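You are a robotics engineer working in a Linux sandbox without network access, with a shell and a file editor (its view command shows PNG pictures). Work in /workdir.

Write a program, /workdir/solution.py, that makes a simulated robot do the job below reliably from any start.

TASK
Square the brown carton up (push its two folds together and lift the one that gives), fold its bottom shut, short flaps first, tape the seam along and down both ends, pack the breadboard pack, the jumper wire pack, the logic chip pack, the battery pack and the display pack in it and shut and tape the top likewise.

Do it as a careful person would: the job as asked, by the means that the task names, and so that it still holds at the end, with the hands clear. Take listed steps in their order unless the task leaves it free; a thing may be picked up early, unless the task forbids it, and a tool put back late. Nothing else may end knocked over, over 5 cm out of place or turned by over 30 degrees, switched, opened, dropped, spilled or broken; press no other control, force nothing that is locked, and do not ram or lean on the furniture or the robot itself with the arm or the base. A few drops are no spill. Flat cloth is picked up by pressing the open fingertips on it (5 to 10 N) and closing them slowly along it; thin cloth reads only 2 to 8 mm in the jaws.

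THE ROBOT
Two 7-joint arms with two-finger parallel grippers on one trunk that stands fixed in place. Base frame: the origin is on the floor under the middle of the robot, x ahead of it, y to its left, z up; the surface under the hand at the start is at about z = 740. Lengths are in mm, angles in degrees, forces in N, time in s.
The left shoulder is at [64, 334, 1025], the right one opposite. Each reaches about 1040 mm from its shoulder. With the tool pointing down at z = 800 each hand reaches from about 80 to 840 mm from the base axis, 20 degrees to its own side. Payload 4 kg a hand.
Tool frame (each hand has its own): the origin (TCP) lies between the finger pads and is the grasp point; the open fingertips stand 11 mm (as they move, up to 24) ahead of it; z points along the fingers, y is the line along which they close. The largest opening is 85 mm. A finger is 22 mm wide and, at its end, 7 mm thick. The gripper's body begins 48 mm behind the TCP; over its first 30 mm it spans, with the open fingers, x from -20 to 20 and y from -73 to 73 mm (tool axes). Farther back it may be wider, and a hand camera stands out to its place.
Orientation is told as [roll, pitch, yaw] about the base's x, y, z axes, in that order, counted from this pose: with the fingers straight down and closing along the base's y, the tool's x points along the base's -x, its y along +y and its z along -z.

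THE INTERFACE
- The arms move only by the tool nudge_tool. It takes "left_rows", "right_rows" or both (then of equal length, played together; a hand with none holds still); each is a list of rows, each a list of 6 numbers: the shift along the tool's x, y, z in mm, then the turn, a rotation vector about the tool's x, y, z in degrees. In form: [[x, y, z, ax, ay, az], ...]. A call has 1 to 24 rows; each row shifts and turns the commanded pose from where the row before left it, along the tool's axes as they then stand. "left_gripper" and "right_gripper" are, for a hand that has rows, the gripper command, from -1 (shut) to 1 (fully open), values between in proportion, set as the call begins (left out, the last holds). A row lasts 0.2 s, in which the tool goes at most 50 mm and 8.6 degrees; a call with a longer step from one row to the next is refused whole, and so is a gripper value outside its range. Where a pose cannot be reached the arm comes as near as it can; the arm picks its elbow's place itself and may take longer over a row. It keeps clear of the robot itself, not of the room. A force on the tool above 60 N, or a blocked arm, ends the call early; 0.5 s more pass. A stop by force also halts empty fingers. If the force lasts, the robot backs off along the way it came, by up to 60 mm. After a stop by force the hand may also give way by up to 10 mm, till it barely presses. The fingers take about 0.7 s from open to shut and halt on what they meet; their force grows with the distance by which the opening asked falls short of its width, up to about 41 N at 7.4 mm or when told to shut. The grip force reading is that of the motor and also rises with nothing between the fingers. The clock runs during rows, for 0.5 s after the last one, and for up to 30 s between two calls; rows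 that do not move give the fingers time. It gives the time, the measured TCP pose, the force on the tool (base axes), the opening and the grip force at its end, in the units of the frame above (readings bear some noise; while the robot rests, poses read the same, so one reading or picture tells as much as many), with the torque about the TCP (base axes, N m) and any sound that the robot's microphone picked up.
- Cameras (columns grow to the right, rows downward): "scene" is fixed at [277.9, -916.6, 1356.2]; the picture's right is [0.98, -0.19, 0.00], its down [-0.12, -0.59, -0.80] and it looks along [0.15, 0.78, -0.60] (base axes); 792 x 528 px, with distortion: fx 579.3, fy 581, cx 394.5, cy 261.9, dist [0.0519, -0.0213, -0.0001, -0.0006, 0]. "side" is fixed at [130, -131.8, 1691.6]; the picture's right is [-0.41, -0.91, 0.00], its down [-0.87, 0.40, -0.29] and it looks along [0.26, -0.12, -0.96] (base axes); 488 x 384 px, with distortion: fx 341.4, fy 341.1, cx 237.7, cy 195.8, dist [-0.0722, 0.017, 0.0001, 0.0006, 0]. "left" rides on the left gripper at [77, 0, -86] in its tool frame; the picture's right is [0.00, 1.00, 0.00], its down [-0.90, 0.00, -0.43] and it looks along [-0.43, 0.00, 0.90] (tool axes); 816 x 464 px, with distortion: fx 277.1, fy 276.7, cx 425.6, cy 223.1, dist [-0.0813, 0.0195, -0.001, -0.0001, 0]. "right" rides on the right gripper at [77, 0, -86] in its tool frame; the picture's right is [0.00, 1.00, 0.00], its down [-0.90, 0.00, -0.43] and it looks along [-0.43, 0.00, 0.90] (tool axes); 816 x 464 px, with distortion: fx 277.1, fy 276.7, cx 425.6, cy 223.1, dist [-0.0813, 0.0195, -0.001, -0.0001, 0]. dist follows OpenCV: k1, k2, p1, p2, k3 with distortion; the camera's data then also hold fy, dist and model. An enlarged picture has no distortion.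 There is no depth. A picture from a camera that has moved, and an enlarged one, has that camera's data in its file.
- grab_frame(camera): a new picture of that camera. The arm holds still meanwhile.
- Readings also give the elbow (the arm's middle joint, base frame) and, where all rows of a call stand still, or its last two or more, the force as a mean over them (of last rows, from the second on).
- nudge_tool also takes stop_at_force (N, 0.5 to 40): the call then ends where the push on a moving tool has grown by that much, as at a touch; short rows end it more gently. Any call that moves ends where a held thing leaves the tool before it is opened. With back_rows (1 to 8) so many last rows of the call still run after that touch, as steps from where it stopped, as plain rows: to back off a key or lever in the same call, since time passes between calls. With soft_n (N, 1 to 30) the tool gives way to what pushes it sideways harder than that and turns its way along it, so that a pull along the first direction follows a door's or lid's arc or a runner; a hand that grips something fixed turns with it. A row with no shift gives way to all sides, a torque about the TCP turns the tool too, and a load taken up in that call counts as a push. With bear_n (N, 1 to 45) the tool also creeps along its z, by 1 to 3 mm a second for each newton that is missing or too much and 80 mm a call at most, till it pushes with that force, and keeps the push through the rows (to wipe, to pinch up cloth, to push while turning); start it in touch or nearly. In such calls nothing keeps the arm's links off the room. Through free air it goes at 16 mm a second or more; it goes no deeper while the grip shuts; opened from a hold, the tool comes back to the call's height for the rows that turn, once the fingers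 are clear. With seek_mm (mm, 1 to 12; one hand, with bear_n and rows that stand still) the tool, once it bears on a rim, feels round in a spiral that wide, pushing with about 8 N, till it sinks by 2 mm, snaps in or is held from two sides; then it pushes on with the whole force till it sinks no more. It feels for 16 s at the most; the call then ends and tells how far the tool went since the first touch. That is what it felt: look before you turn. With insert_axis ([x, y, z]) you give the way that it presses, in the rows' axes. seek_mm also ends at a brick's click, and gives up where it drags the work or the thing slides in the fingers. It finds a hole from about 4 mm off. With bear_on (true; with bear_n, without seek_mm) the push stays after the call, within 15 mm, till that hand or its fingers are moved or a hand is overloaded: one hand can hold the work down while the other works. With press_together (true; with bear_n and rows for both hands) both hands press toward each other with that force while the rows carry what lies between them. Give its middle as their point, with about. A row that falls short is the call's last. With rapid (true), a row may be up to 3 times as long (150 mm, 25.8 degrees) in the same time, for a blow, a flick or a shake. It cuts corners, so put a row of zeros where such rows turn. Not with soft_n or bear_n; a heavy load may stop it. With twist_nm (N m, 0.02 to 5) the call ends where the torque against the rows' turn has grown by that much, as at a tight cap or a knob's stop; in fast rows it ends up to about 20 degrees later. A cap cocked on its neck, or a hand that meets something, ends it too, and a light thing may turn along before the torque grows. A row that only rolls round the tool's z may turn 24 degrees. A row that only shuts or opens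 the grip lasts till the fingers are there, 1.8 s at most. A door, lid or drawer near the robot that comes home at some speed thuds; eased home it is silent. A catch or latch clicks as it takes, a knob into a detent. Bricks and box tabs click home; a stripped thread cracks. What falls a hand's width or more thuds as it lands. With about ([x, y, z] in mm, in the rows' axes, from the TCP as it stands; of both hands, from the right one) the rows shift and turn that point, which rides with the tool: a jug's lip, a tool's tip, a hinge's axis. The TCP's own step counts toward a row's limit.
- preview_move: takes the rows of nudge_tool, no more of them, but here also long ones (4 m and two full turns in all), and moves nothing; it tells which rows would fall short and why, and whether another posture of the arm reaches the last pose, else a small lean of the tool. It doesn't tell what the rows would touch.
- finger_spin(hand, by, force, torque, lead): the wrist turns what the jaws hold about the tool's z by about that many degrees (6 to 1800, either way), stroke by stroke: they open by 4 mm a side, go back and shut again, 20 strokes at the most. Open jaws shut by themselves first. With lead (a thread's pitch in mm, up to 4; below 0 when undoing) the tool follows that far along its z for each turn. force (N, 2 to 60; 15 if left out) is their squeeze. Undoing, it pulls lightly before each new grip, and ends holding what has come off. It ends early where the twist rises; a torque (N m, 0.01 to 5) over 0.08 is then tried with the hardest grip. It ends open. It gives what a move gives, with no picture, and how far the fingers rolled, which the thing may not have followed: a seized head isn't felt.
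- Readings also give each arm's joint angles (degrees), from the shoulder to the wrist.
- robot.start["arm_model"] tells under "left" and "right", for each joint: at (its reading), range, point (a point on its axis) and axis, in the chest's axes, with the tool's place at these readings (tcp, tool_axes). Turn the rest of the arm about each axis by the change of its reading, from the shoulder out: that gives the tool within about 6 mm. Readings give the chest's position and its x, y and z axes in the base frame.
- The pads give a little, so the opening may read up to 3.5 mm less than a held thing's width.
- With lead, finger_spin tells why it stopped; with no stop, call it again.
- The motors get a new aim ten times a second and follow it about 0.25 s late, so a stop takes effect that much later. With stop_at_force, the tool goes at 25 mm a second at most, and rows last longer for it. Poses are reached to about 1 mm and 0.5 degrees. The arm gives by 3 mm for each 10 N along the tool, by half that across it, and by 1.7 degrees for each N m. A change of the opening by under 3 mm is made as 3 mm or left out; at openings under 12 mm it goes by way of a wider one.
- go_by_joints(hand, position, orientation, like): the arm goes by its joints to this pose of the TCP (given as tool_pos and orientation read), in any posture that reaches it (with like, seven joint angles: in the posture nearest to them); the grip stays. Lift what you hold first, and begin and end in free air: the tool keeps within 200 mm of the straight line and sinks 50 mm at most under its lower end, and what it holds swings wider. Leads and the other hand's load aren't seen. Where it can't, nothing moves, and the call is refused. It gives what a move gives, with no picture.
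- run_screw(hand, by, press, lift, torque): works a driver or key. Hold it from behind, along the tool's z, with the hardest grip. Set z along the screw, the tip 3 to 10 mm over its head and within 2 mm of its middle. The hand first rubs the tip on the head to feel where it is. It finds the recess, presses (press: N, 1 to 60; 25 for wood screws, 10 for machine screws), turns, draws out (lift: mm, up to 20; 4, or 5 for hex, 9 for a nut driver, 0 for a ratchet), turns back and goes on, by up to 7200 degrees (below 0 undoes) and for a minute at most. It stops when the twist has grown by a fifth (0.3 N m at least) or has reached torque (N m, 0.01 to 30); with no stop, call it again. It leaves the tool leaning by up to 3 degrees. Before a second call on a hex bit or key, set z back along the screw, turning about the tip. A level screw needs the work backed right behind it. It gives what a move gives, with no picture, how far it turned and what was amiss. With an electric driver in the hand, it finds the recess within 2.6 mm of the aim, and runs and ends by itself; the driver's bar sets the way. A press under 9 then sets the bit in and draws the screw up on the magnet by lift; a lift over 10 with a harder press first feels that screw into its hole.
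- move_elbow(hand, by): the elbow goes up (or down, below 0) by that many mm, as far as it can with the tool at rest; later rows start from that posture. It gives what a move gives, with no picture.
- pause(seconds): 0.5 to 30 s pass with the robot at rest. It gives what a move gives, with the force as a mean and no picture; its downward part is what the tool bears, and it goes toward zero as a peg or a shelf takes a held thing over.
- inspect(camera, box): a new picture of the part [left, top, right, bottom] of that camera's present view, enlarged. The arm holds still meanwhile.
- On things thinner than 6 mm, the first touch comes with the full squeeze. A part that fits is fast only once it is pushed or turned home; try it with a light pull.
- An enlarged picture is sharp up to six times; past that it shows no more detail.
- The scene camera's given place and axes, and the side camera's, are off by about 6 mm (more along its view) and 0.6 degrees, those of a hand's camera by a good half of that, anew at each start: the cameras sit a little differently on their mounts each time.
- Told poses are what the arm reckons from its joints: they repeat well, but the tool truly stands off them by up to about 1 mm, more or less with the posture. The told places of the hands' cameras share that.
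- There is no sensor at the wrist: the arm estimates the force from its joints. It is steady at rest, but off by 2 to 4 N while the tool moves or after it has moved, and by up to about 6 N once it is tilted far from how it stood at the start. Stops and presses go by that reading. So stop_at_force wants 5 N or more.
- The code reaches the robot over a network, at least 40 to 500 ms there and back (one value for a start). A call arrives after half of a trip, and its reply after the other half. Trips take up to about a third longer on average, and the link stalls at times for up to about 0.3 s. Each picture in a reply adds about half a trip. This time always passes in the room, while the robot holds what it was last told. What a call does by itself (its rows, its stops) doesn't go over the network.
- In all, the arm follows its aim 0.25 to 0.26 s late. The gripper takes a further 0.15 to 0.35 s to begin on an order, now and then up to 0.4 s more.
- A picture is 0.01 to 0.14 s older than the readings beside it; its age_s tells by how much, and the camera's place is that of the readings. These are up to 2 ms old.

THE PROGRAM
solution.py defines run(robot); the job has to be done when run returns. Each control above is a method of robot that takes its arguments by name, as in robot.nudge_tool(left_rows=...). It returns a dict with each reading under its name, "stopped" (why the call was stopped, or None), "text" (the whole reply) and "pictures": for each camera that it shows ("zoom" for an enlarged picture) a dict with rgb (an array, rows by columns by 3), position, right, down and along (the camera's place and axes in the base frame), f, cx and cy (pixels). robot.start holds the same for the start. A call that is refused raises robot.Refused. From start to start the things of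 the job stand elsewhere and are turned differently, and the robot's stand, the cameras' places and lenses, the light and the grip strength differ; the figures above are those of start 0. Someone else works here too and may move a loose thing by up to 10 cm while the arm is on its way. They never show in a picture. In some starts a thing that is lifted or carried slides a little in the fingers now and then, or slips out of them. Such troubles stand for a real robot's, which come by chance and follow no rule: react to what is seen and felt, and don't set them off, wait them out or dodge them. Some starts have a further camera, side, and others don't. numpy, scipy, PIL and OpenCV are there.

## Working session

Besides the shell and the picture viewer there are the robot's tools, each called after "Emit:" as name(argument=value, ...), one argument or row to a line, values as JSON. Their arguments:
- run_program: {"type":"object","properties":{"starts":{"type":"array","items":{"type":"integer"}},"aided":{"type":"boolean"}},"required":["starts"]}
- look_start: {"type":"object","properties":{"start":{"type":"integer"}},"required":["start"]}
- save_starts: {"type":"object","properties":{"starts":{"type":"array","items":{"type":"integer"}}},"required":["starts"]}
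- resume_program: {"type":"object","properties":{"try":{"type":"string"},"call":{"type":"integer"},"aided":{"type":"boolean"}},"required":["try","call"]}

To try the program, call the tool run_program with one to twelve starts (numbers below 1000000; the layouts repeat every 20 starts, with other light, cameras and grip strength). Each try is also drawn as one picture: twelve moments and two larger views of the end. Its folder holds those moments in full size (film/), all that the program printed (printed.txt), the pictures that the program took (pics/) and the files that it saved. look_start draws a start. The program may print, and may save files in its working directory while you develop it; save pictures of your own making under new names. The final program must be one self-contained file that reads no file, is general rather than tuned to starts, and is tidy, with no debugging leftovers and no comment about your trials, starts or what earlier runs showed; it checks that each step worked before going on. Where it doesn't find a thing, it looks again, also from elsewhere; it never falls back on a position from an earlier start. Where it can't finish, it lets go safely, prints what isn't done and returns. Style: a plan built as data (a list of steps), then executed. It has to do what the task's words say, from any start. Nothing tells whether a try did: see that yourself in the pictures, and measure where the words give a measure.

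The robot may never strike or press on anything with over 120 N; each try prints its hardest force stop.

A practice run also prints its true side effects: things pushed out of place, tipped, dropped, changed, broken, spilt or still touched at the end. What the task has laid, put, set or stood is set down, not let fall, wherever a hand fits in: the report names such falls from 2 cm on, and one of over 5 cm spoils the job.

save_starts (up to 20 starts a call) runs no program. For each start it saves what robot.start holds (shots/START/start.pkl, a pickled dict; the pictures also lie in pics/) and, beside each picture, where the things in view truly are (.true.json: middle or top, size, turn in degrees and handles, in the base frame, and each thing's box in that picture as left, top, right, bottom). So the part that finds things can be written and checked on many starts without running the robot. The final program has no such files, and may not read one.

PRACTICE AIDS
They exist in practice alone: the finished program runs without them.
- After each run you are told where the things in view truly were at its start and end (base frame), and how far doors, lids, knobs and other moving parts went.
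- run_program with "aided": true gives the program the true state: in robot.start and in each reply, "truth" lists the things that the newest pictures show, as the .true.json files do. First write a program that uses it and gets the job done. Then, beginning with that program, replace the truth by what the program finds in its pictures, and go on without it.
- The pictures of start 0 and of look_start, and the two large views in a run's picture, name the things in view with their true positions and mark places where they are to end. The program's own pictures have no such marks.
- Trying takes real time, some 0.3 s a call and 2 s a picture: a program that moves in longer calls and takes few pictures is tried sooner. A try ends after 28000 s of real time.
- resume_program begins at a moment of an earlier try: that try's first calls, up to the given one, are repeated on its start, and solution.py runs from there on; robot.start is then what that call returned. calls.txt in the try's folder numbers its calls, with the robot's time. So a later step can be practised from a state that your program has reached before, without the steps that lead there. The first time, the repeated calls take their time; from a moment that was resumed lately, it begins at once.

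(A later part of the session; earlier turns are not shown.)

Emit:
run_program(
  starts=[130,131,132,133,134,135,136,137,138,139,140,141],
)

```text
start 130: the program ran to its end; ended at 761 s after 432 calls; force stops 0; side effects: none; picture: runs/067_start130/film.png
truly, at the start (base frame, mm): brown carton middle [383.0, -174.0, 742.0], turned -80.0 degrees; breadboard pack middle [386.0, 39.0, 753.0], turned -9.0 degrees; brown carton inside top [344.0, -181.0, 818.0], turned -80.0 degrees; jumper wire pack middle [468.0, 16.0, 758.0], turned -9.0 degrees; logic chip pack middle [402.0, 153.0, 756.0], turned -9.0 degrees; battery pack middle [481.0, 118.0, 757.0], turned -9.0 degrees; display pack middle [496.0, 208.0, 755.0], turned -9.0 degrees; brown carton back top flap middle [491.0, -307.0, 751.0], turned to 0.0 degrees (shut 90.0, open 0.0); brown carton back wall middle [408.0, -322.0, 751.0], turned to 178.0 degrees (shut 90.0, open 0.0); brown carton back bottom flap middle [326.0, -336.0, 751.0], turned to 0.0 degrees (shut 90.0, open 0.0); red tape gun middle [415.0, -549.0, 769.0], turned -21.0 degrees; orange resistor module middle [528.0, 298.0, 767.0], turned -90.0 degrees; black goods tray middle [438.0, 112.0, 746.0], turned -9.0 degrees; link module middle [579.0, 298.0, 767.0], turned -90.0 degrees; transistor module middle [630.0, 298.0, 767.0], turned -90.0 degrees; brown carton front top flap middle [465.0, -160.0, 742.0], turned to 0.0 degrees (shut 90.0, open 0.0)
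truly, at the end (base frame, mm): brown carton middle [332.0, -173.0, 787.0], turned 40.0 degrees; breadboard pack middle [410.0, -208.0, 756.0], turned -49.0 degrees; brown carton inside top [382.0, -232.0, 748.0], turned 40.0 degrees; jumper wire pack middle [342.0, -265.0, 761.0], turned -49.0 degrees; logic chip pack middle [342.0, -265.0, 787.0], turned 130.0 degrees; battery pack middle [410.0, -208.0, 778.0], turned -50.0 degrees; display pack middle [410.0, -207.0, 802.0], turned -50.0 degrees; red tape gun middle [415.0, -549.0, 769.0], turned -21.0 degrees; orange resistor module middle [528.0, 298.0, 767.0], turned -90.0 degrees; brown resistor module middle [528.0, 343.0, 767.0], turned -90.0 degrees; brown carton left top flap middle [330.0, -276.0, 829.0], turned to 90.0 degrees (shut 90.0, open 0.0); brown carton left wall middle [301.0, -301.0, 787.0], turned to 89.5 degrees (shut 90.0, open 0.0); black goods tray middle [438.0, 112.0, 746.0], turned -9.0 degrees; brown carton back wall middle [433.0, -289.0, 787.0], turned to 90.5 degrees (shut 90.0, open 0.0); brown carton back top flap middle [408.0, -260.0, 833.0], turned to 90.2 degrees (shut 90.0, open 0.0); transistor module middle [528.0, 388.0, 767.0], turned -90.0 degrees
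truly, parts that move: brown carton back top flap turns from 90 (shut) to 0 (open) degrees: 0 at the start, -1 to 90.3 on the way, 90.2 at the end; brown carton back wall turns from 90 (shut) to 0 (open) degrees: 178 at the start, 45.2 to 178 on the way, 90.5 at the end; brown carton back bottom flap turns from 90 (shut) to 0 (open) degrees: 0 at the start, 0 to 90.3 on the way, 90 at the end; brown carton front top flap turns from 90 (shut) to 0 (open) degrees: 0 at the start, -1.4 to 90.3 on the way, 90.3 at the end; brown carton left top flap turns from 90 (shut) to 0 (open) degrees: 0 at the start, 0 to 98.3 on the way, 90 at the end; brown carton left wall turns from 90 (shut) to 0 (open) degrees: 2 at the start, 2 to 134.8 on the way, 89.5 at the end; brown carton left bottom flap turns from 90 (shut) to 0 (open) degrees: 0 at the start, 0 to 122.2 on the way, 89.7 at the end; brown carton front bottom flap turns from 90 (shut) to 0 (open) degrees: 0 at the start, 0 to 90.3 on the way, 90 at the end
The carton is packed, and taped at the bottom and at the top.

start 131: the program ran to its end; ended at 770 s after 421 calls; force stops 0; side effects: none; picture: runs/067_start131/film.png
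truly, at the start (base frame, mm): brown carton middle [542.0, -270.0, 742.0], turned -79.0 degrees; breadboard pack middle [598.0, -44.0, 753.0], turned 81.0 degrees; brown carton inside top [503.0, -278.0, 818.0], turned -79.0 degrees; jumper wire pack middle [621.0, 38.0, 758.0], turned 81.0 degrees; logic chip pack middle [484.0, -28.0, 756.0], turned 81.0 degrees; battery pack middle [519.0, 51.0, 757.0], turned 81.0 degrees; display pack middle [429.0, 65.0, 755.0], turned 81.0 degrees; brown carton left bottom flap middle [458.0, -256.0, 748.0], turned to 0.0 degrees (shut 90.0, open 0.0); brown carton front bottom flap middle [459.0, -286.0, 742.0], turned to 0.0 degrees (shut 90.0, open 0.0); brown carton back bottom flap middle [488.0, -433.0, 751.0], turned to 0.0 degrees (shut 90.0, open 0.0); brown carton left wall middle [536.0, -241.0, 748.0], turned to 2.0 degrees (shut 90.0, open 0.0); transistor module middle [628.0, 338.0, 767.0], turned -90.0 degrees; brown carton back wall middle [570.0, -417.0, 751.0], turned to 178.0 degrees (shut 90.0, open 0.0); brown carton left top flap middle [615.0, -226.0, 748.0], turned to 0.0 degrees (shut 90.0, open 0.0); orange resistor module middle [679.0, 338.0, 767.0], turned -90.0 degrees; brown carton front top flap middle [624.0, -254.0, 742.0], turned to 0.0 degrees (shut 90.0, open 0.0)
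truly, at the end (base frame, mm): brown carton middle [434.0, -164.0, 787.0], turned 27.0 degrees; breadboard pack middle [505.0, -218.0, 756.0], turned -62.0 degrees; brown carton inside top [469.0, -233.0, 748.0], turned 27.0 degrees; jumper wire pack middle [424.0, -257.0, 761.0], turned -62.0 degrees; logic chip pack middle [424.0, -258.0, 787.0], turned 117.0 degrees; battery pack middle [501.0, -217.0, 778.0], turned -62.0 degrees; display pack middle [502.0, -216.0, 802.0], turned -62.0 degrees; red tape gun middle [534.0, -612.0, 769.0], turned -10.0 degrees; orange resistor module middle [628.0, 248.0, 767.0], turned -90.0 degrees; brown resistor module middle [628.0, 293.0, 767.0], turned -90.0 degrees; transistor module middle [628.0, 338.0, 767.0], turned -90.0 degrees; link module middle [679.0, 248.0, 767.0], turned -90.0 degrees; link module middle [679.0, 293.0, 767.0], turned -90.0 degrees; orange resistor module middle [679.0, 338.0, 767.0], turned -90.0 degrees; transistor module middle [730.0, 248.0, 767.0], turned -90.0 degrees; orange resistor module middle [730.0, 293.0, 767.0], turned -90.0 degrees
truly, parts that move: brown carton left bottom flap turns from 90 (shut) to 0 (open) degrees: 0 at the start, 0 to 123.5 on the way, 89.7 at the end; brown carton front bottom flap turns from 90 (shut) to 0 (open) degrees: 0 at the start, 0 to 90.3 on the way, 90 at the end; brown carton back bottom flap turns from 90 (shut) to 0 (open) degrees: 0 at the start, -0.1 to 90.3 on the way, 90 at the end; brown carton left wall turns from 90 (shut) to 0 (open) degrees: 2 at the start, 2 to 135 on the way, 88.6 at the end; brown carton back wall turns from 90 (shut) to 0 (open) degrees: 178 at the start, 45 to 178 on the way, 91.4 at the end; brown carton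 left top flap turns from 90 (shut) to 0 (open) degrees: 0 at the start, 0 to 100.3 on the way, 90 at the end; brown carton front top flap turns from 90 (shut) to 0 (open) degrees: 0 at the start, -1.8 to 90.3 on the way, 90.3 at the end; brown carton back top flap turns from 90 (shut) to 0 (open) degrees: 0 at the start, -1.5 to 90.3 on the way, 90.2 at the end
The carton is packed, and taped at the bottom and at the top.

start 132: the program ran to its end; ended at 763 s after 435 calls; force stops 1, the hardest at 60 N; side effects: none; picture: runs/067_start132/film.png
truly, at the start (base frame, mm): brown carton middle [438.0, -272.0, 742.0], turned -106.0 degrees; breadboard pack middle [383.0, 68.0, 753.0], turned -83.0 degrees; brown carton inside top [400.0, -261.0, 818.0], turned -106.0 degrees; jumper wire pack middle [384.0, -18.0, 758.0], turned -83.0 degrees; logic chip pack middle [497.0, 84.0, 756.0], turned -83.0 degrees; battery pack middle [486.0, -2.0, 757.0], turned -83.0 degrees; display pack middle [576.0, 9.0, 755.0], turned -83.0 degrees; orange resistor module middle [578.0, 198.0, 767.0], turned -90.0 degrees; link module middle [629.0, 198.0, 767.0], turned -90.0 degrees; black goods tray middle [467.0, 38.0, 746.0], turned -83.0 degrees; brown resistor module middle [578.0, 243.0, 767.0], turned -90.0 degrees; link module middle [629.0, 243.0, 767.0], turned -90.0 degrees; transistor module middle [680.0, 198.0, 767.0], turned -90.0 degrees; brown carton back top flap middle [476.0, -439.0, 751.0], turned to 0.0 degrees (shut 90.0, open 0.0); transistor module middle [578.0, 288.0, 767.0], turned -90.0 degrees; orange resistor module middle [680.0, 243.0, 767.0], turned -90.0 degrees
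truly, at the end (base frame, mm): brown carton middle [374.0, -170.0, 787.0], turned 35.0 degrees; breadboard pack middle [452.0, -213.0, 756.0], turned 126.0 degrees; brown carton inside top [418.0, -233.0, 748.0], turned 35.0 degrees; jumper wire pack middle [376.0, -264.0, 761.0], turned -55.0 degrees; logic chip pack middle [376.0, -264.0, 787.0], turned -55.0 degrees; battery pack middle [447.0, -213.0, 778.0], turned 125.0 degrees; display pack middle [448.0, -213.0, 802.0], turned 125.0 degrees; red tape gun middle [525.0, -610.0, 769.0], turned -7.0 degrees; brown resistor module middle [578.0, 243.0, 767.0], turned -90.0 degrees; transistor module middle [578.0, 288.0, 767.0], turned -90.0 degrees; orange resistor module middle [578.0, 198.0, 767.0], turned -90.0 degrees; link module middle [629.0, 243.0, 767.0], turned -90.0 degrees; orange resistor module middle [629.0, 288.0, 767.0], turned -90.0 degrees; black goods tray middle [467.0, 38.0, 746.0], turned -83.0 degrees; orange resistor module middle [680.0, 243.0, 767.0], turned -90.0 degrees; link module middle [680.0, 288.0, 767.0], turned -90.0 degrees
truly, parts that move: brown carton back top flap turns from 90 (shut) to 0 (open) degrees: 0 at the start, -1.8 to 90.3 on the way, 90.2 at the end; brown carton left bottom flap turns from 90 (shut) to 0 (open) degrees: 0 at the start, 0 to 121.9 on the way, 89.7 at the end; brown carton left wall turns from 90 (shut) to 0 (open) degrees: 2 at the start, 2 to 134.9 on the way, 89.1 at the end; brown carton front bottom flap turns from 90 (shut) to 0 (open) degrees: 0 at the start, 0 to 90.3 on the way, 90 at the end; brown carton back wall turns from 90 (shut) to 0 (open) degrees: 178 at the start, 45.1 to 178 on the way, 90.9 at the end; brown carton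 left top flap turns from 90 (shut) to 0 (open) degrees: 0 at the start, 0 to 100.5 on the way, 90 at the end; brown carton front top flap turns from 90 (shut) to 0 (open) degrees: 0 at the start, -1.9 to 90.3 on the way, 90.3 at the end; brown carton back bottom flap turns from 90 (shut) to 0 (open) degrees: 0 at the start, 0 to 90.3 on the way, 90 at the end
Could not square the carton up: the arm was stopped: stopped in row 3 (right hand): the force on the tool passed its limit at 60 N (the readings are from after the stop); the commanded pose is now the measured one.
The carton is packed, and taped at the bottom and at the top.

start 133: the program ran to its end; ended at 830 s after 415 calls; force stops 0; side effects: none; picture: runs/067_start133/film.png
truly, at the start (base frame, mm): brown carton middle [475.0, -192.0, 742.0], turned -86.0 degrees; breadboard pack middle [526.0, 27.0, 753.0], turned 85.0 degrees; brown carton inside top [435.0, -195.0, 818.0], turned -86.0 degrees; jumper wire pack middle [544.0, 110.0, 758.0], turned 85.0 degrees; logic chip pack middle [412.0, 35.0, 756.0], turned 85.0 degrees; battery pack middle [441.0, 117.0, 757.0], turned 85.0 degrees; display pack middle [350.0, 125.0, 755.0], turned 85.0 degrees; brown carton back wall middle [486.0, -342.0, 751.0], turned to 178.0 degrees (shut 90.0, open 0.0); brown carton back bottom flap middle [403.0, -348.0, 751.0], turned to 0.0 degrees (shut 90.0, open 0.0); brown carton right bottom flap middle [409.0, -378.0, 744.0], turned to -0.0 degrees (shut 90.0, open 0.0); brown carton back top flap middle [570.0, -335.0, 751.0], turned to 0.0 degrees (shut 90.0, open 0.0); brown carton left wall middle [473.0, -162.0, 748.0], turned to 2.0 degrees (shut 90.0, open 0.0);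 brown carton front bottom flap middle [391.0, -199.0, 742.0], turned to 0.0 degrees (shut 90.0, open 0.0); brown carton left bottom flap middle [393.0, -168.0, 748.0], turned to 0.0 degrees (shut 90.0, open 0.0); brown carton front top flap middle [558.0, -186.0, 742.0], turned to 0.0 degrees (shut 90.0, open 0.0); brown carton left top flap middle [552.0, -156.0, 748.0], turned to 0.0 degrees (shut 90.0, open 0.0)
truly, at the end (base frame, mm): brown carton middle [372.0, -171.0, 787.0], turned 35.0 degrees; breadboard pack middle [451.0, -213.0, 756.0], turned -54.0 degrees; brown carton inside top [416.0, -233.0, 748.0], turned 35.0 degrees; jumper wire pack middle [375.0, -262.0, 761.0], turned 125.0 degrees; logic chip pack middle [376.0, -261.0, 787.0], turned 126.0 degrees; battery pack middle [447.0, -211.0, 778.0], turned -55.0 degrees; display pack middle [447.0, -212.0, 802.0], turned -55.0 degrees; red tape gun middle [481.0, -528.0, 769.0], turned 18.0 degrees; orange resistor module middle [578.0, 298.0, 767.0], turned -90.0 degrees; brown carton back wall middle [462.0, -295.0, 787.0], turned to 90.9 degrees (shut 90.0, open 0.0); brown carton back top flap middle [441.0, -264.0, 833.0], turned to 90.2 degrees (shut 90.0, open 0.0); brown carton left top flap middle [361.0, -272.0, 829.0], turned to 90.0 degrees (shut 90.0, open 0.0); black goods tray middle [450.0, 74.0, 746.0], turned 85.0 degrees; brown carton left wall middle [330.0, -294.0, 787.0], turned to 89.1 degrees (shut 90.0, open 0.0); transistor module middle [680.0, 298.0, 767.0], turned -90.0 degrees; brown carton back bottom flap middle [441.0, -264.0, 742.0], turned to 90.0 degrees (shut 90.0, open 0.0)
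truly, parts that move: brown carton back wall turns from 90 (shut) to 0 (open) degrees: 178 at the start, 45.1 to 178 on the way, 90.9 at the end; brown carton back bottom flap turns from 90 (shut) to 0 (open) degrees: 0 at the start, -0.2 to 90.3 on the way, 90 at the end; brown carton right bottom flap turns from 90 (shut) to 0 (open) degrees: -0 at the start, -0 to 123 on the way, 89.7 at the end; brown carton back top flap turns from 90 (shut) to 0 (open) degrees: 0 at the start, -1 to 90.3 on the way, 90.2 at the end; brown carton left wall turns from 90 (shut) to 0 (open) degrees: 2 at the start, 2 to 134.9 on the way, 89.1 at the end; brown carton front bottom flap turns from 90 (shut) to 0 (open) degrees: 0 at the start, 0 to 90.3 on the way, 90 at the end; brown carton left bottom flap turns from 90 (shut) to 0 (open) degrees: 0 at the start, 0 to 123.5 on the way, 89.7 at the end; brown carton front top flap turns from 90 (shut) to 0 (open) degrees: 0 at the start, -1.7 to 90.3 on the way, 90.3 at the end
The carton is packed, and taped at the bottom and at the top.

start 134: the program ran to its end; ended at 757 s after 385 calls; force stops 0; side effects: none; picture: runs/067_start134/film.png
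truly, at the start (base frame, mm): brown carton middle [446.0, -175.0, 742.0], turned -115.0 degrees; breadboard pack middle [307.0, 185.0, 753.0], turned -84.0 degrees; brown carton inside top [410.0, -159.0, 818.0], turned -115.0 degrees; jumper wire pack middle [306.0, 99.0, 758.0], turned -84.0 degrees; logic chip pack middle [422.0, 198.0, 756.0], turned -84.0 degrees; battery pack middle [408.0, 112.0, 757.0], turned -84.0 degrees; display pack middle [499.0, 121.0, 755.0], turned -84.0 degrees; orange resistor module middle [528.0, 298.0, 767.0], turned -90.0 degrees; link module middle [579.0, 298.0, 767.0], turned -90.0 degrees; brown resistor module middle [528.0, 343.0, 767.0], turned -90.0 degrees; transistor module middle [630.0, 298.0, 767.0], turned -90.0 degrees; brown carton front top flap middle [522.0, -211.0, 742.0], turned to 0.0 degrees (shut 90.0, open 0.0); link module middle [579.0, 343.0, 767.0], turned -90.0 degrees; brown carton left top flap middle [531.0, -182.0, 748.0], turned to 0.0 degrees (shut 90.0, open 0.0); brown carton back top flap middle [459.0, -347.0, 751.0], turned to 0.0 degrees (shut 90.0, open 0.0); black goods tray middle [391.0, 153.0, 746.0], turned -84.0 degrees
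truly, at the end (base frame, mm): brown carton middle [333.0, -173.0, 787.0], turned 40.0 degrees; breadboard pack middle [408.0, -208.0, 756.0], turned 130.0 degrees; brown carton inside top [382.0, -232.0, 748.0], turned 40.0 degrees; jumper wire pack middle [343.0, -264.0, 761.0], turned -50.0 degrees; logic chip pack middle [344.0, -265.0, 787.0], turned -50.0 degrees; battery pack middle [407.0, -208.0, 778.0], turned 130.0 degrees; display pack middle [408.0, -208.0, 802.0], turned 130.0 degrees; brown carton right top flap middle [435.0, -187.0, 829.0], turned to 90.0 degrees (shut 90.0, open 0.0); brown carton right wall middle [464.0, -163.0, 787.0], turned to 89.8 degrees (shut 90.0, open 0.0); red tape gun middle [412.0, -562.0, 769.0], turned 6.0 degrees; brown carton front top flap middle [357.0, -203.0, 833.0], turned to 90.3 degrees (shut 90.0, open 0.0); brown carton back top flap middle [408.0, -261.0, 833.0], turned to 90.2 degrees (shut 90.0, open 0.0); carton leaflet middle [737.0, -156.0, 873.0], turned -84.0 degrees; brown carton back wall middle [432.0, -290.0, 787.0], turned to 90.2 degrees (shut 90.0, open 0.0); brown carton front bottom flap middle [357.0, -203.0, 742.0], turned to 90.0 degrees (shut 90.0, open 0.0); brown carton back bottom flap middle [408.0, -261.0, 742.0], turned to 90.0 degrees (shut 90.0, open 0.0)
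truly, parts that move: brown carton front top flap turns from 90 (shut) to 0 (open) degrees: 0 at the start, -1.8 to 90.3 on the way, 90.3 at the end; brown carton left top flap turns from 90 (shut) to 0 (open) degrees: 0 at the start, 0 to 100.5 on the way, 90 at the end; brown carton back top flap turns from 90 (shut) to 0 (open) degrees: 0 at the start, -1.1 to 90.3 on the way, 90.2 at the end; brown carton left wall turns from 90 (shut) to 0 (open) degrees: 2 at the start, 2 to 134.9 on the way, 89.8 at the end; brown carton left bottom flap turns from 90 (shut) to 0 (open) degrees: 0 at the start, 0 to 121.2 on the way, 89.7 at the end; brown carton front bottom flap turns from 90 (shut) to 0 (open) degrees: 0 at the start, 0 to 90.3 on the way, 90 at the end; brown carton back wall turns from 90 (shut) to 0 (open) degrees: 178 at the start, 45.1 to 178 on the way, 90.2 at the end; brown carton back bottom flap turns from 90 (shut) to 0 (open) degrees: 0 at the start, 0 to 90.3 on the way, 90 at the end
The carton is packed, and taped at the bottom and at the top.

start 135: the program ran to its end; ended at 844 s after 419 calls; force stops 0; side effects: none; picture: runs/067_start135/film.png
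truly, at the start (base frame, mm): brown carton middle [471.0, -154.0, 742.0], turned -110.0 degrees; breadboard pack middle [387.0, 160.0, 753.0], turned -95.0 degrees; brown carton inside top [433.0, -141.0, 818.0], turned -110.0 degrees; jumper wire pack middle [370.0, 76.0, 758.0], turned -95.0 degrees; logic chip pack middle [502.0, 152.0, 756.0], turned -95.0 degrees; battery pack middle [473.0, 70.0, 757.0], turned -95.0 degrees; display pack middle [564.0, 63.0, 755.0], turned -95.0 degrees; black goods tray middle [463.0, 113.0, 746.0], turned -95.0 degrees; brown carton back wall middle [420.0, -295.0, 751.0], turned to 178.0 degrees (shut 90.0, open 0.0); brown carton back top flap middle [499.0, -323.0, 751.0], turned to 0.0 degrees (shut 90.0, open 0.0); brown carton right wall middle [410.0, -324.0, 744.0], turned to 2.0 degrees (shut 90.0, open 0.0); brown carton right top flap middle [486.0, -350.0, 744.0], turned to -0.0 degrees (shut 90.0, open 0.0); brown carton back bottom flap middle [341.0, -267.0, 751.0], turned to 0.0 degrees (shut 90.0, open 0.0); brown carton right bottom flap middle [335.0, -297.0, 744.0], turned to -0.0 degrees (shut 90.0, open 0.0); brown carton front top flap middle [550.0, -182.0, 742.0], turned to 0.0 degrees (shut 90.0, open 0.0); brown carton left wall middle [481.0, -126.0, 748.0], turned to 2.0 degrees (shut 90.0, open 0.0)
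truly, at the end (base frame, mm): brown carton middle [373.0, -170.0, 787.0], turned 35.0 degrees; breadboard pack middle [448.0, -214.0, 756.0], turned 126.0 degrees; brown carton inside top [416.0, -233.0, 748.0], turned 35.0 degrees; jumper wire pack middle [374.0, -260.0, 761.0], turned -55.0 degrees; logic chip pack middle [375.0, -259.0, 787.0], turned -55.0 degrees; battery pack middle [443.0, -213.0, 778.0], turned 125.0 degrees; display pack middle [445.0, -211.0, 802.0], turned 125.0 degrees; red tape gun middle [496.0, -509.0, 769.0], turned -18.0 degrees; brown carton back wall middle [461.0, -295.0, 787.0], turned to 90.4 degrees (shut 90.0, open 0.0); brown carton back top flap middle [439.0, -264.0, 833.0], turned to 90.2 degrees (shut 90.0, open 0.0); brown carton left top flap middle [360.0, -272.0, 829.0], turned to 90.0 degrees (shut 90.0, open 0.0); brown carton left wall middle [329.0, -294.0, 787.0], turned to 89.6 degrees (shut 90.0, open 0.0); black goods tray middle [463.0, 113.0, 746.0], turned -95.0 degrees; brown carton back bottom flap middle [439.0, -264.0, 742.0], turned to 90.0 degrees (shut 90.0, open 0.0); brown carton left bottom flap middle [360.0, -272.0, 745.0], turned to 89.7 degrees (shut 90.0, open 0.0); brown carton front top flap middle [394.0, -201.0, 833.0], turned to 90.3 degrees (shut 90.0, open 0.0)
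truly, parts that move: brown carton back wall turns from 90 (shut) to 0 (open) degrees: 178 at the start, 45.2 to 178 on the way, 90.4 at the end; brown carton back top flap turns from 90 (shut) to 0 (open) degrees: 0 at the start, -0.9 to 90.3 on the way, 90.2 at the end; brown carton right wall turns from 90 (shut) to 0 (open) degrees: 2 at the start, 2 to 134.8 on the way, 89.6 at the end; brown carton right top flap turns from 90 (shut) to 0 (open) degrees: -0 at the start, -0 to 101 on the way, 90 at the end; brown carton back bottom flap turns from 90 (shut) to 0 (open) degrees: 0 at the start, 0 to 90.3 on the way, 90 at the end; brown carton right bottom flap turns from 90 (shut) to 0 (open) degrees: -0 at the start, -0 to 123.2 on the way, 89.7 at the end; brown carton front top flap turns from 90 (shut) to 0 (open) degrees: 0 at the start, -1.9 to 90.3 on the way, 90.3 at the end; brown carton left wall turns from 90 (shut) to 0 (open) degrees: 2 at the start, 2 to 134.8 on the way, 89.6 at the end
The carton is packed, and taped at the bottom and at the top.

start 136: the program ran to its end; ended at 833 s after 435 calls; force stops 0; side effects: none; picture: runs/067_start136/film.png
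truly, at the start (base frame, mm): brown carton middle [435.0, -184.0, 742.0], turned -79.0 degrees; breadboard pack middle [441.0, 38.0, 753.0], turned -1.0 degrees; brown carton inside top [397.0, -192.0, 818.0], turned -79.0 degrees; jumper wire pack middle [526.0, 26.0, 758.0], turned -1.0 degrees; logic chip pack middle [442.0, 153.0, 756.0], turned -1.0 degrees; battery pack middle [525.0, 129.0, 757.0], turned -1.0 degrees; display pack middle [528.0, 220.0, 755.0], turned -1.0 degrees; orange resistor module middle [528.0, 298.0, 767.0], turned -90.0 degrees; link module middle [579.0, 298.0, 767.0], turned -90.0 degrees; black goods tray middle [483.0, 117.0, 746.0], turned -1.0 degrees; brown carton back wall middle [464.0, -332.0, 751.0], turned to 178.0 degrees (shut 90.0, open 0.0); brown carton back top flap middle [546.0, -316.0, 751.0], turned to 0.0 degrees (shut 90.0, open 0.0); brown carton front top flap middle [518.0, -169.0, 742.0], turned to 0.0 degrees (shut 90.0, open 0.0); brown carton left wall middle [430.0, -155.0, 748.0], turned to 2.0 degrees (shut 90.0, open 0.0); brown carton left top flap middle [508.0, -140.0, 748.0], turned to 0.0 degrees (shut 90.0, open 0.0); brown resistor module middle [528.0, 343.0, 767.0], turned -90.0 degrees
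truly, at the end (base frame, mm): brown carton middle [334.0, -174.0, 787.0], turned 40.0 degrees; breadboard pack middle [416.0, -211.0, 756.0], turned -50.0 degrees; brown carton inside top [383.0, -233.0, 748.0], turned 40.0 degrees; jumper wire pack middle [343.0, -268.0, 761.0], turned 130.0 degrees; logic chip pack middle [344.0, -267.0, 787.0], turned 130.0 degrees; battery pack middle [412.0, -210.0, 778.0], turned -49.0 degrees; display pack middle [413.0, -209.0, 802.0], turned -49.0 degrees; red tape gun middle [431.0, -526.0, 769.0], turned -18.0 degrees; brown carton left top flap middle [332.0, -275.0, 829.0], turned to 90.0 degrees (shut 90.0, open 0.0); orange resistor module middle [528.0, 298.0, 767.0], turned -90.0 degrees; brown carton left wall middle [304.0, -300.0, 787.0], turned to 88.3 degrees (shut 90.0, open 0.0); brown carton back wall middle [436.0, -289.0, 787.0], turned to 91.7 degrees (shut 90.0, open 0.0); brown carton back top flap middle [412.0, -259.0, 833.0], turned to 90.2 degrees (shut 90.0, open 0.0); brown resistor module middle [528.0, 343.0, 767.0], turned -90.0 degrees; transistor module middle [528.0, 388.0, 767.0], turned -90.0 degrees; link module middle [579.0, 298.0, 767.0], turned -90.0 degrees
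truly, parts that move: brown carton back wall turns from 90 (shut) to 0 (open) degrees: 178 at the start, 45.1 to 178 on the way, 91.7 at the end; brown carton back top flap turns from 90 (shut) to 0 (open) degrees: 0 at the start, -1.1 to 90.3 on the way, 90.2 at the end; brown carton front top flap turns from 90 (shut) to 0 (open) degrees: 0 at the start, -1.9 to 90.3 on the way, 90.3 at the end; brown carton left wall turns from 90 (shut) to 0 (open) degrees: 2 at the start, 2 to 134.9 on the way, 88.3 at the end; brown carton left top flap turns from 90 (shut) to 0 (open) degrees: 0 at the start, 0 to 100.5 on the way, 90 at the end; brown carton left bottom flap turns from 90 (shut) to 0 (open) degrees: 0 at the start, 0 to 123.8 on the way, 89.7 at the end; brown carton front bottom flap turns from 90 (shut) to 0 (open) degrees: 0 at the start, 0 to 90.3 on the way, 90 at the end; brown carton back bottom flap turns from 90 (shut) to 0 (open) degrees: 0 at the start, -0.2 to 90.3 on the way, 90 at the end
Could not pack the display pack: the fingers did not close on the display pack.
The carton is packed, and taped at the bottom and at the top.

start 137: the program ran to its end; ended at 772 s after 419 calls; force stops 0; side effects: none; picture: runs/067_start137/film.png
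truly, at the start (base frame, mm): brown carton middle [382.0, -163.0, 742.0], turned -77.0 degrees; breadboard pack middle [479.0, 35.0, 753.0], turned 83.0 degrees; brown carton inside top [344.0, -172.0, 818.0], turned -77.0 degrees; jumper wire pack middle [499.0, 118.0, 758.0], turned 83.0 degrees; logic chip pack middle [365.0, 47.0, 756.0], turned 83.0 degrees; battery pack middle [397.0, 128.0, 757.0], turned 83.0 degrees; display pack middle [306.0, 138.0, 755.0], turned 83.0 degrees; black goods tray middle [405.0, 84.0, 746.0], turned 83.0 degrees; brown carton back wall middle [417.0, -309.0, 751.0], turned to 178.0 degrees (shut 90.0, open 0.0); brown carton back top flap middle [498.0, -289.0, 751.0], turned to 0.0 degrees (shut 90.0, open 0.0); orange resistor module middle [528.0, 298.0, 767.0], turned -90.0 degrees; link module middle [579.0, 298.0, 767.0], turned -90.0 degrees; transistor module middle [630.0, 298.0, 767.0], turned -90.0 degrees; brown carton back bottom flap middle [335.0, -328.0, 751.0], turned to 0.0 degrees (shut 90.0, open 0.0); carton leaflet middle [710.0, -141.0, 873.0], turned -79.0 degrees; brown carton left top flap middle [453.0, -115.0, 748.0], turned to 0.0 degrees (shut 90.0, open 0.0)
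truly, at the end (base frame, mm): brown carton middle [332.0, -175.0, 787.0], turned 41.0 degrees; breadboard pack middle [411.0, -210.0, 756.0], turned -49.0 degrees; brown carton inside top [382.0, -233.0, 748.0], turned 41.0 degrees; jumper wire pack middle [344.0, -268.0, 761.0], turned 131.0 degrees; logic chip pack middle [345.0, -266.0, 787.0], turned 131.0 degrees; battery pack middle [410.0, -210.0, 778.0], turned -49.0 degrees; display pack middle [412.0, -208.0, 802.0], turned -49.0 degrees; red tape gun middle [406.0, -510.0, 769.0], turned 7.0 degrees; orange resistor module middle [528.0, 298.0, 767.0], turned -90.0 degrees; brown carton left top flap middle [330.0, -277.0, 829.0], turned to 90.0 degrees (shut 90.0, open 0.0); brown carton left wall middle [302.0, -302.0, 787.0], turned to 88.7 degrees (shut 90.0, open 0.0); brown resistor module middle [528.0, 343.0, 767.0], turned -90.0 degrees; brown carton back wall middle [434.0, -290.0, 787.0], turned to 91.3 degrees (shut 90.0, open 0.0); brown carton back top flap middle [409.0, -261.0, 833.0], turned to 90.2 degrees (shut 90.0, open 0.0); transistor module middle [528.0, 388.0, 767.0], turned -90.0 degrees; link module middle [579.0, 298.0, 767.0], turned -90.0 degrees
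truly, parts that move: brown carton back wall turns from 90 (shut) to 0 (open) degrees: 178 at the start, 45.2 to 178 on the way, 91.3 at the end; brown carton back top flap turns from 90 (shut) to 0 (open) degrees: 0 at the start, -1.3 to 90.3 on the way, 90.2 at the end; brown carton back bottom flap turns from 90 (shut) to 0 (open) degrees: 0 at the start, -0.1 to 90.3 on the way, 90 at the end; brown carton left top flap turns from 90 (shut) to 0 (open) degrees: 0 at the start, 0 to 100.6 on the way, 90 at the end; brown carton left wall turns from 90 (shut) to 0 (open) degrees: 2 at the start, 2 to 134.8 on the way, 88.7 at the end; brown carton front top flap turns from 90 (shut) to 0 (open) degrees: 0 at the start, -2.4 to 90.3 on the way, 90.3 at the end; brown carton left bottom flap turns from 90 (shut) to 0 (open) degrees: 0 at the start, 0 to 123.9 on the way, 89.7 at the end; brown carton front bottom flap turns from 90 (shut) to 0 (open) degrees: 0 at the start, 0 to 90.3 on the way, 90 at the end
The carton is packed, and taped at the bottom and at the top.

start 138: the program ran to its end; ended at 772 s after 422 calls; force stops 0; side effects: none; picture: runs/067_start138/film.png
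truly, at the start (base frame, mm): brown carton middle [389.0, -199.0, 742.0], turned -86.0 degrees; breadboard pack middle [348.0, 154.0, 753.0], turned -96.0 degrees; brown carton inside top [349.0, -202.0, 818.0], turned -86.0 degrees; jumper wire pack middle [329.0, 71.0, 758.0], turned -96.0 degrees; logic chip pack middle [462.0, 144.0, 756.0], turned -96.0 degrees; battery pack middle [432.0, 63.0, 757.0], turned -96.0 degrees; display pack middle [522.0, 54.0, 755.0], turned -96.0 degrees; brown carton back top flap middle [483.0, -343.0, 751.0], turned to 0.0 degrees (shut 90.0, open 0.0); brown carton back wall middle [399.0, -349.0, 751.0], turned to 178.0 degrees (shut 90.0, open 0.0); black goods tray middle [423.0, 106.0, 746.0], turned -96.0 degrees; brown carton front top flap middle [472.0, -193.0, 742.0], turned to 0.0 degrees (shut 90.0, open 0.0); red tape gun middle [412.0, -552.0, 769.0], turned 21.0 degrees; brown carton left top flap middle [466.0, -163.0, 748.0], turned to 0.0 degrees (shut 90.0, open 0.0); brown carton back bottom flap middle [316.0, -355.0, 751.0], turned to 0.0 degrees (shut 90.0, open 0.0); brown carton left wall middle [386.0, -169.0, 748.0], turned to 2.0 degrees (shut 90.0, open 0.0); orange resistor module middle [528.0, 298.0, 767.0], turned -90.0 degrees
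truly, at the end (base frame, mm): brown carton middle [331.0, -174.0, 787.0], turned 40.0 degrees; breadboard pack middle [408.0, -211.0, 756.0], turned 131.0 degrees; brown carton inside top [381.0, -232.0, 748.0], turned 40.0 degrees; jumper wire pack middle [342.0, -266.0, 761.0], turned -49.0 degrees; logic chip pack middle [342.0, -265.0, 787.0], turned -50.0 degrees; battery pack middle [407.0, -211.0, 778.0], turned 131.0 degrees; display pack middle [408.0, -210.0, 802.0], turned 131.0 degrees; red tape gun middle [412.0, -551.0, 769.0], turned 21.0 degrees; orange resistor module middle [528.0, 298.0, 767.0], turned -90.0 degrees; brown resistor module middle [528.0, 343.0, 767.0], turned -90.0 degrees; black goods tray middle [423.0, 106.0, 746.0], turned -96.0 degrees; transistor module middle [528.0, 388.0, 767.0], turned -90.0 degrees; brown carton left wall middle [300.0, -302.0, 787.0], turned to 89.9 degrees (shut 90.0, open 0.0); brown carton left top flap middle [329.0, -277.0, 829.0], turned to 90.0 degrees (shut 90.0, open 0.0); brown carton back wall middle [431.0, -291.0, 787.0], turned to 90.1 degrees (shut 90.0, open 0.0); orange resistor module middle [579.0, 388.0, 767.0], turned -90.0 degrees
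truly, parts that move: brown carton back top flap turns from 90 (shut) to 0 (open) degrees: 0 at the start, -1.2 to 90.3 on the way, 90.2 at the end; brown carton back wall turns from 90 (shut) to 0 (open) degrees: 178 at the start, 45.1 to 178 on the way, 90.1 at the end; brown carton front top flap turns from 90 (shut) to 0 (open) degrees: 0 at the start, -1.5 to 90.3 on the way, 90.3 at the end; brown carton left top flap turns from 90 (shut) to 0 (open) degrees: 0 at the start, 0 to 100.7 on the way, 90 at the end; brown carton back bottom flap turns from 90 (shut) to 0 (open) degrees: 0 at the start, -0.1 to 90.3 on the way, 90 at the end; brown carton left wall turns from 90 (shut) to 0 (open) degrees: 2 at the start, 2 to 134.9 on the way, 89.9 at the end; brown carton left bottom flap turns from 90 (shut) to 0 (open) degrees: 0 at the start, 0 to 124.2 on the way, 89.7 at the end; brown carton front bottom flap turns from 90 (shut) to 0 (open) degrees: 0 at the start, 0 to 90.3 on the way, 90 at the end
The carton is packed, and taped at the bottom and at the top.

start 139: the program ran to its end; ended at 807 s after 428 calls; force stops 0; side effects: none; picture: runs/067_start139/film.png
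truly, at the start (base frame, mm): brown carton middle [480.0, -233.0, 742.0], turned -113.0 degrees; breadboard pack middle [434.0, 190.0, 753.0], turned -179.0 degrees; brown carton inside top [444.0, -217.0, 818.0], turned -113.0 degrees; jumper wire pack middle [349.0, 198.0, 758.0], turned -179.0 degrees; logic chip pack middle [439.0, 75.0, 756.0], turned -179.0 degrees; battery pack middle [354.0, 95.0, 757.0], turned -179.0 degrees; display pack middle [357.0, 4.0, 755.0], turned -179.0 degrees; brown carton back top flap middle [498.0, -404.0, 751.0], turned to 0.0 degrees (shut 90.0, open 0.0); brown carton right top flap middle [482.0, -430.0, 744.0], turned to -0.0 degrees (shut 90.0, open 0.0); brown carton back wall middle [421.0, -371.0, 751.0], turned to 178.0 degrees (shut 90.0, open 0.0); brown carton right wall middle [409.0, -399.0, 744.0], turned to 2.0 degrees (shut 90.0, open 0.0); black goods tray middle [396.0, 109.0, 746.0], turned -179.0 degrees; orange resistor module middle [528.0, 248.0, 767.0], turned -90.0 degrees; brown carton front top flap middle [557.0, -266.0, 742.0], turned to 0.0 degrees (shut 90.0, open 0.0); link module middle [579.0, 248.0, 767.0], turned -90.0 degrees; brown carton left top flap middle [566.0, -237.0, 748.0], turned to 0.0 degrees (shut 90.0, open 0.0)
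truly, at the end (base frame, mm): brown carton middle [330.0, -176.0, 787.0], turned 40.0 degrees; breadboard pack middle [406.0, -210.0, 756.0], turned 130.0 degrees; brown carton inside top [380.0, -234.0, 748.0], turned 40.0 degrees; jumper wire pack middle [337.0, -267.0, 761.0], turned -50.0 degrees; logic chip pack middle [340.0, -266.0, 787.0], turned -50.0 degrees; battery pack middle [405.0, -210.0, 778.0], turned 130.0 degrees; display pack middle [407.0, -209.0, 802.0], turned -50.0 degrees; red tape gun middle [410.0, -593.0, 769.0], turned -9.0 degrees; orange resistor module middle [528.0, 248.0, 767.0], turned -90.0 degrees; brown resistor module middle [528.0, 293.0, 767.0], turned -90.0 degrees; transistor module middle [528.0, 338.0, 767.0], turned -90.0 degrees; black goods tray middle [396.0, 109.0, 746.0], turned -179.0 degrees; link module middle [579.0, 248.0, 767.0], turned -90.0 degrees; link module middle [579.0, 293.0, 767.0], turned -90.0 degrees; orange resistor module middle [579.0, 338.0, 767.0], turned -90.0 degrees; brown carton left wall middle [299.0, -302.0, 787.0], turned to 88.6 degrees (shut 90.0, open 0.0)
truly, parts that move: brown carton back top flap turns from 90 (shut) to 0 (open) degrees: 0 at the start, -1.2 to 90.3 on the way, 90.2 at the end; brown carton right top flap turns from 90 (shut) to 0 (open) degrees: -0 at the start, -0 to 99.7 on the way, 90 at the end; brown carton back wall turns from 90 (shut) to 0 (open) degrees: 178 at the start, 45.1 to 178 on the way, 91.4 at the end; brown carton right wall turns from 90 (shut) to 0 (open) degrees: 2 at the start, 2 to 134.9 on the way, 88.6 at the end; brown carton front top flap turns from 90 (shut) to 0 (open) degrees: 0 at the start, -2.3 to 90.3 on the way, 90.3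 at the end; brown carton left top flap turns from 90 (shut) to 0 (open) degrees: 0 at the start, 0 to 100.5 on the way, 90 at the end; brown carton left bottom flap turns from 90 (shut) to 0 (open) degrees: 0 at the start, 0 to 123.5 on the way, 89.7 at the end; brown carton front bottom flap turns from 90 (shut) to 0 (open) degrees: 0 at the start, 0 to 90.3 on the way, 90 at the end
The carton is packed, and taped at the bottom and at the top.

start 140: the program ran to its end; ended at 761 s after 422 calls; force stops 0; side effects: none; picture: runs/067_start140/film.png
truly, at the start (base frame, mm): brown carton middle [425.0, -276.0, 742.0], turned -89.0 degrees; breadboard pack middle [325.0, 36.0, 753.0], turned -102.0 degrees; brown carton inside top [386.0, -277.0, 818.0], turned -89.0 degrees; jumper wire pack middle [297.0, -45.0, 758.0], turned -102.0 degrees; logic chip pack middle [438.0, 14.0, 756.0], turned -102.0 degrees; battery pack middle [399.0, -64.0, 757.0], turned -102.0 degrees; display pack middle [488.0, -82.0, 755.0], turned -102.0 degrees; brown carton back wall middle [428.0, -426.0, 751.0], turned to 178.0 degrees (shut 90.0, open 0.0); brown carton back top flap middle [512.0, -425.0, 751.0], turned to 0.0 degrees (shut 90.0, open 0.0); brown carton back bottom flap middle [344.0, -428.0, 751.0], turned to 0.0 degrees (shut 90.0, open 0.0); red tape gun middle [427.0, -593.0, 769.0], turned -4.0 degrees; brown carton front top flap middle [509.0, -275.0, 742.0], turned to 0.0 degrees (shut 90.0, open 0.0); brown carton left wall middle [425.0, -246.0, 748.0], turned to 2.0 degrees (shut 90.0, open 0.0); black goods tray middle [395.0, -20.0, 746.0], turned -102.0 degrees; brown carton left top flap middle [505.0, -245.0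, 748.0], turned to 0.0 degrees (shut 90.0, open 0.0); brown carton front bottom flap middle [341.0, -278.0, 742.0], turned to 0.0 degrees (shut 90.0, open 0.0)
truly, at the end (base frame, mm): brown carton middle [335.0, -204.0, 787.0], turned 35.0 degrees; breadboard pack middle [416.0, -247.0, 756.0], turned 124.0 degrees; brown carton inside top [379.0, -267.0, 748.0], turned 35.0 degrees; jumper wire pack middle [341.0, -296.0, 761.0], turned -55.0 degrees; logic chip pack middle [342.0, -294.0, 787.0], turned -55.0 degrees; battery pack middle [412.0, -247.0, 778.0], turned 125.0 degrees; display pack middle [412.0, -247.0, 802.0], turned 125.0 degrees; red tape gun middle [427.0, -593.0, 769.0], turned -4.0 degrees; brown resistor module middle [528.0, 243.0, 767.0], turned -90.0 degrees; transistor module middle [528.0, 288.0, 767.0], turned -90.0 degrees; orange resistor module middle [528.0, 198.0, 767.0], turned -90.0 degrees; link module middle [579.0, 243.0, 767.0], turned -90.0 degrees; orange resistor module middle [579.0, 288.0, 767.0], turned -90.0 degrees; link module middle [579.0, 198.0, 767.0], turned -90.0 degrees; brown carton back wall middle [428.0, -326.0, 787.0], turned to 92.4 degrees (shut 90.0, open 0.0); brown carton left top flap middle [325.0, -303.0, 829.0], turned to 90.0 degrees (shut 90.0, open 0.0)
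truly, parts that move: brown carton back wall turns from 90 (shut) to 0 (open) degrees: 178 at the start, 45.1 to 178 on the way, 92.4 at the end; brown carton back top flap turns from 90 (shut) to 0 (open) degrees: 0 at the start, -1.4 to 90.3 on the way, 90.2 at the end; brown carton back bottom flap turns from 90 (shut) to 0 (open) degrees: 0 at the start, -0.1 to 90.3 on the way, 90 at the end; brown carton front top flap turns from 90 (shut) to 0 (open) degrees: 0 at the start, -1.5 to 90.3 on the way, 90.3 at the end; brown carton left wall turns from 90 (shut) to 0 (open) degrees: 2 at the start, 2 to 134.9 on the way, 87.6 at the end; brown carton left top flap turns from 90 (shut) to 0 (open) degrees: 0 at the start, 0 to 100.4 on the way, 90 at the end; brown carton front bottom flap turns from 90 (shut) to 0 (open) degrees: 0 at the start, 0 to 90.3 on the way, 90 at the end; brown carton left bottom flap turns from 90 (shut) to 0 (open) degrees: 0 at the start, 0 to 122.7 on the way, 89.7 at the end
The carton is packed, and taped at the bottom and at the top.

start 141: the program ran to its end; ended at 836 s after 407 calls; force stops 0; side effects: none; picture: runs/067_start141/film.png
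truly, at the start (base frame, mm): brown carton middle [486.0, -226.0, 742.0], turned -90.0 degrees; breadboard pack middle [363.0, 66.0, 753.0], turned -80.0 degrees; brown carton inside top [446.0, -226.0, 818.0], turned -90.0 degrees; jumper wire pack middle [368.0, -19.0, 758.0], turned -80.0 degrees; logic chip pack middle [477.0, 87.0, 756.0], turned -80.0 degrees; battery pack middle [469.0, 1.0, 757.0], turned -80.0 degrees; display pack middle [558.0, 16.0, 755.0], turned -80.0 degrees; brown carton back wall middle [486.0, -376.0, 751.0], turned to 178.0 degrees (shut 90.0, open 0.0); brown carton back bottom flap middle [402.0, -376.0, 751.0], turned to 0.0 degrees (shut 90.0, open 0.0); orange resistor module middle [578.0, 248.0, 767.0], turned -90.0 degrees; brown carton back top flap middle [569.0, -376.0, 751.0], turned to 0.0 degrees (shut 90.0, open 0.0); red tape gun middle [456.0, -591.0, 769.0], turned -1.0 degrees; link module middle [629.0, 248.0, 767.0], turned -90.0 degrees; brown resistor module middle [578.0, 293.0, 767.0], turned -90.0 degrees; black goods tray middle [449.0, 40.0, 746.0], turned -80.0 degrees; link module middle [629.0, 293.0, 767.0], turned -90.0 degrees
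truly, at the end (base frame, mm): brown carton middle [373.0, -168.0, 787.0], turned 35.0 degrees; breadboard pack middle [446.0, -211.0, 756.0], turned 126.0 degrees; brown carton inside top [418.0, -230.0, 748.0], turned 35.0 degrees; jumper wire pack middle [373.0, -261.0, 761.0], turned -55.0 degrees; logic chip pack middle [373.0, -262.0, 787.0], turned -54.0 degrees; battery pack middle [447.0, -210.0, 778.0], turned 126.0 degrees; display pack middle [448.0, -210.0, 802.0], turned 125.0 degrees; brown carton right top flap middle [475.0, -191.0, 829.0], turned to 90.0 degrees (shut 90.0, open 0.0); brown carton right wall middle [506.0, -168.0, 787.0], turned to 89.1 degrees (shut 90.0, open 0.0); red tape gun middle [459.0, -590.0, 769.0], turned -2.0 degrees; brown carton front top flap middle [395.0, -199.0, 833.0], turned to 90.3 degrees (shut 90.0, open 0.0); brown carton back top flap middle [442.0, -261.0, 833.0], turned to 90.2 degrees (shut 90.0, open 0.0); carton leaflet middle [794.0, -114.0, 873.0], turned -84.0 degrees; black goods tray middle [449.0, 40.0, 746.0], turned -80.0 degrees; brown carton back wall middle [464.0, -292.0, 787.0], turned to 90.9 degrees (shut 90.0, open 0.0); brown carton front bottom flap middle [395.0, -199.0, 742.0], turned to 90.0 degrees (shut 90.0, open 0.0)
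truly, parts that move: brown carton back wall turns from 90 (shut) to 0 (open) degrees: 178 at the start, 45.1 to 178 on the way, 90.9 at the end; brown carton back bottom flap turns from 90 (shut) to 0 (open) degrees: 0 at the start, 0 to 90.3 on the way, 90 at the end; brown carton back top flap turns from 90 (shut) to 0 (open) degrees: 0 at the start, -1.3 to 90.3 on the way, 90.2 at the end; brown carton left bottom flap turns from 90 (shut) to 0 (open) degrees: 0 at the start, 0 to 121.9 on the way, 89.7 at the end; brown carton left wall turns from 90 (shut) to 0 (open) degrees: 2 at the start, 2 to 134.9 on the way, 89.1 at the end; brown carton front bottom flap turns from 90 (shut) to 0 (open) degrees: 0 at the start, 0 to 90.3 on the way, 90 at the end; brown carton left top flap turns from 90 (shut) to 0 (open) degrees: 0 at the start, 0 to 101.2 on the way, 90 at the end; brown carton front top flap turns from 90 (shut) to 0 (open) degrees: 0 at the start, -2 to 90.3 on the way, 90.3 at the end
Could not pack the breadboard pack: the fingers did not get down beside the breadboard pack.
The carton is packed, and taped at the bottom and at the top.
```

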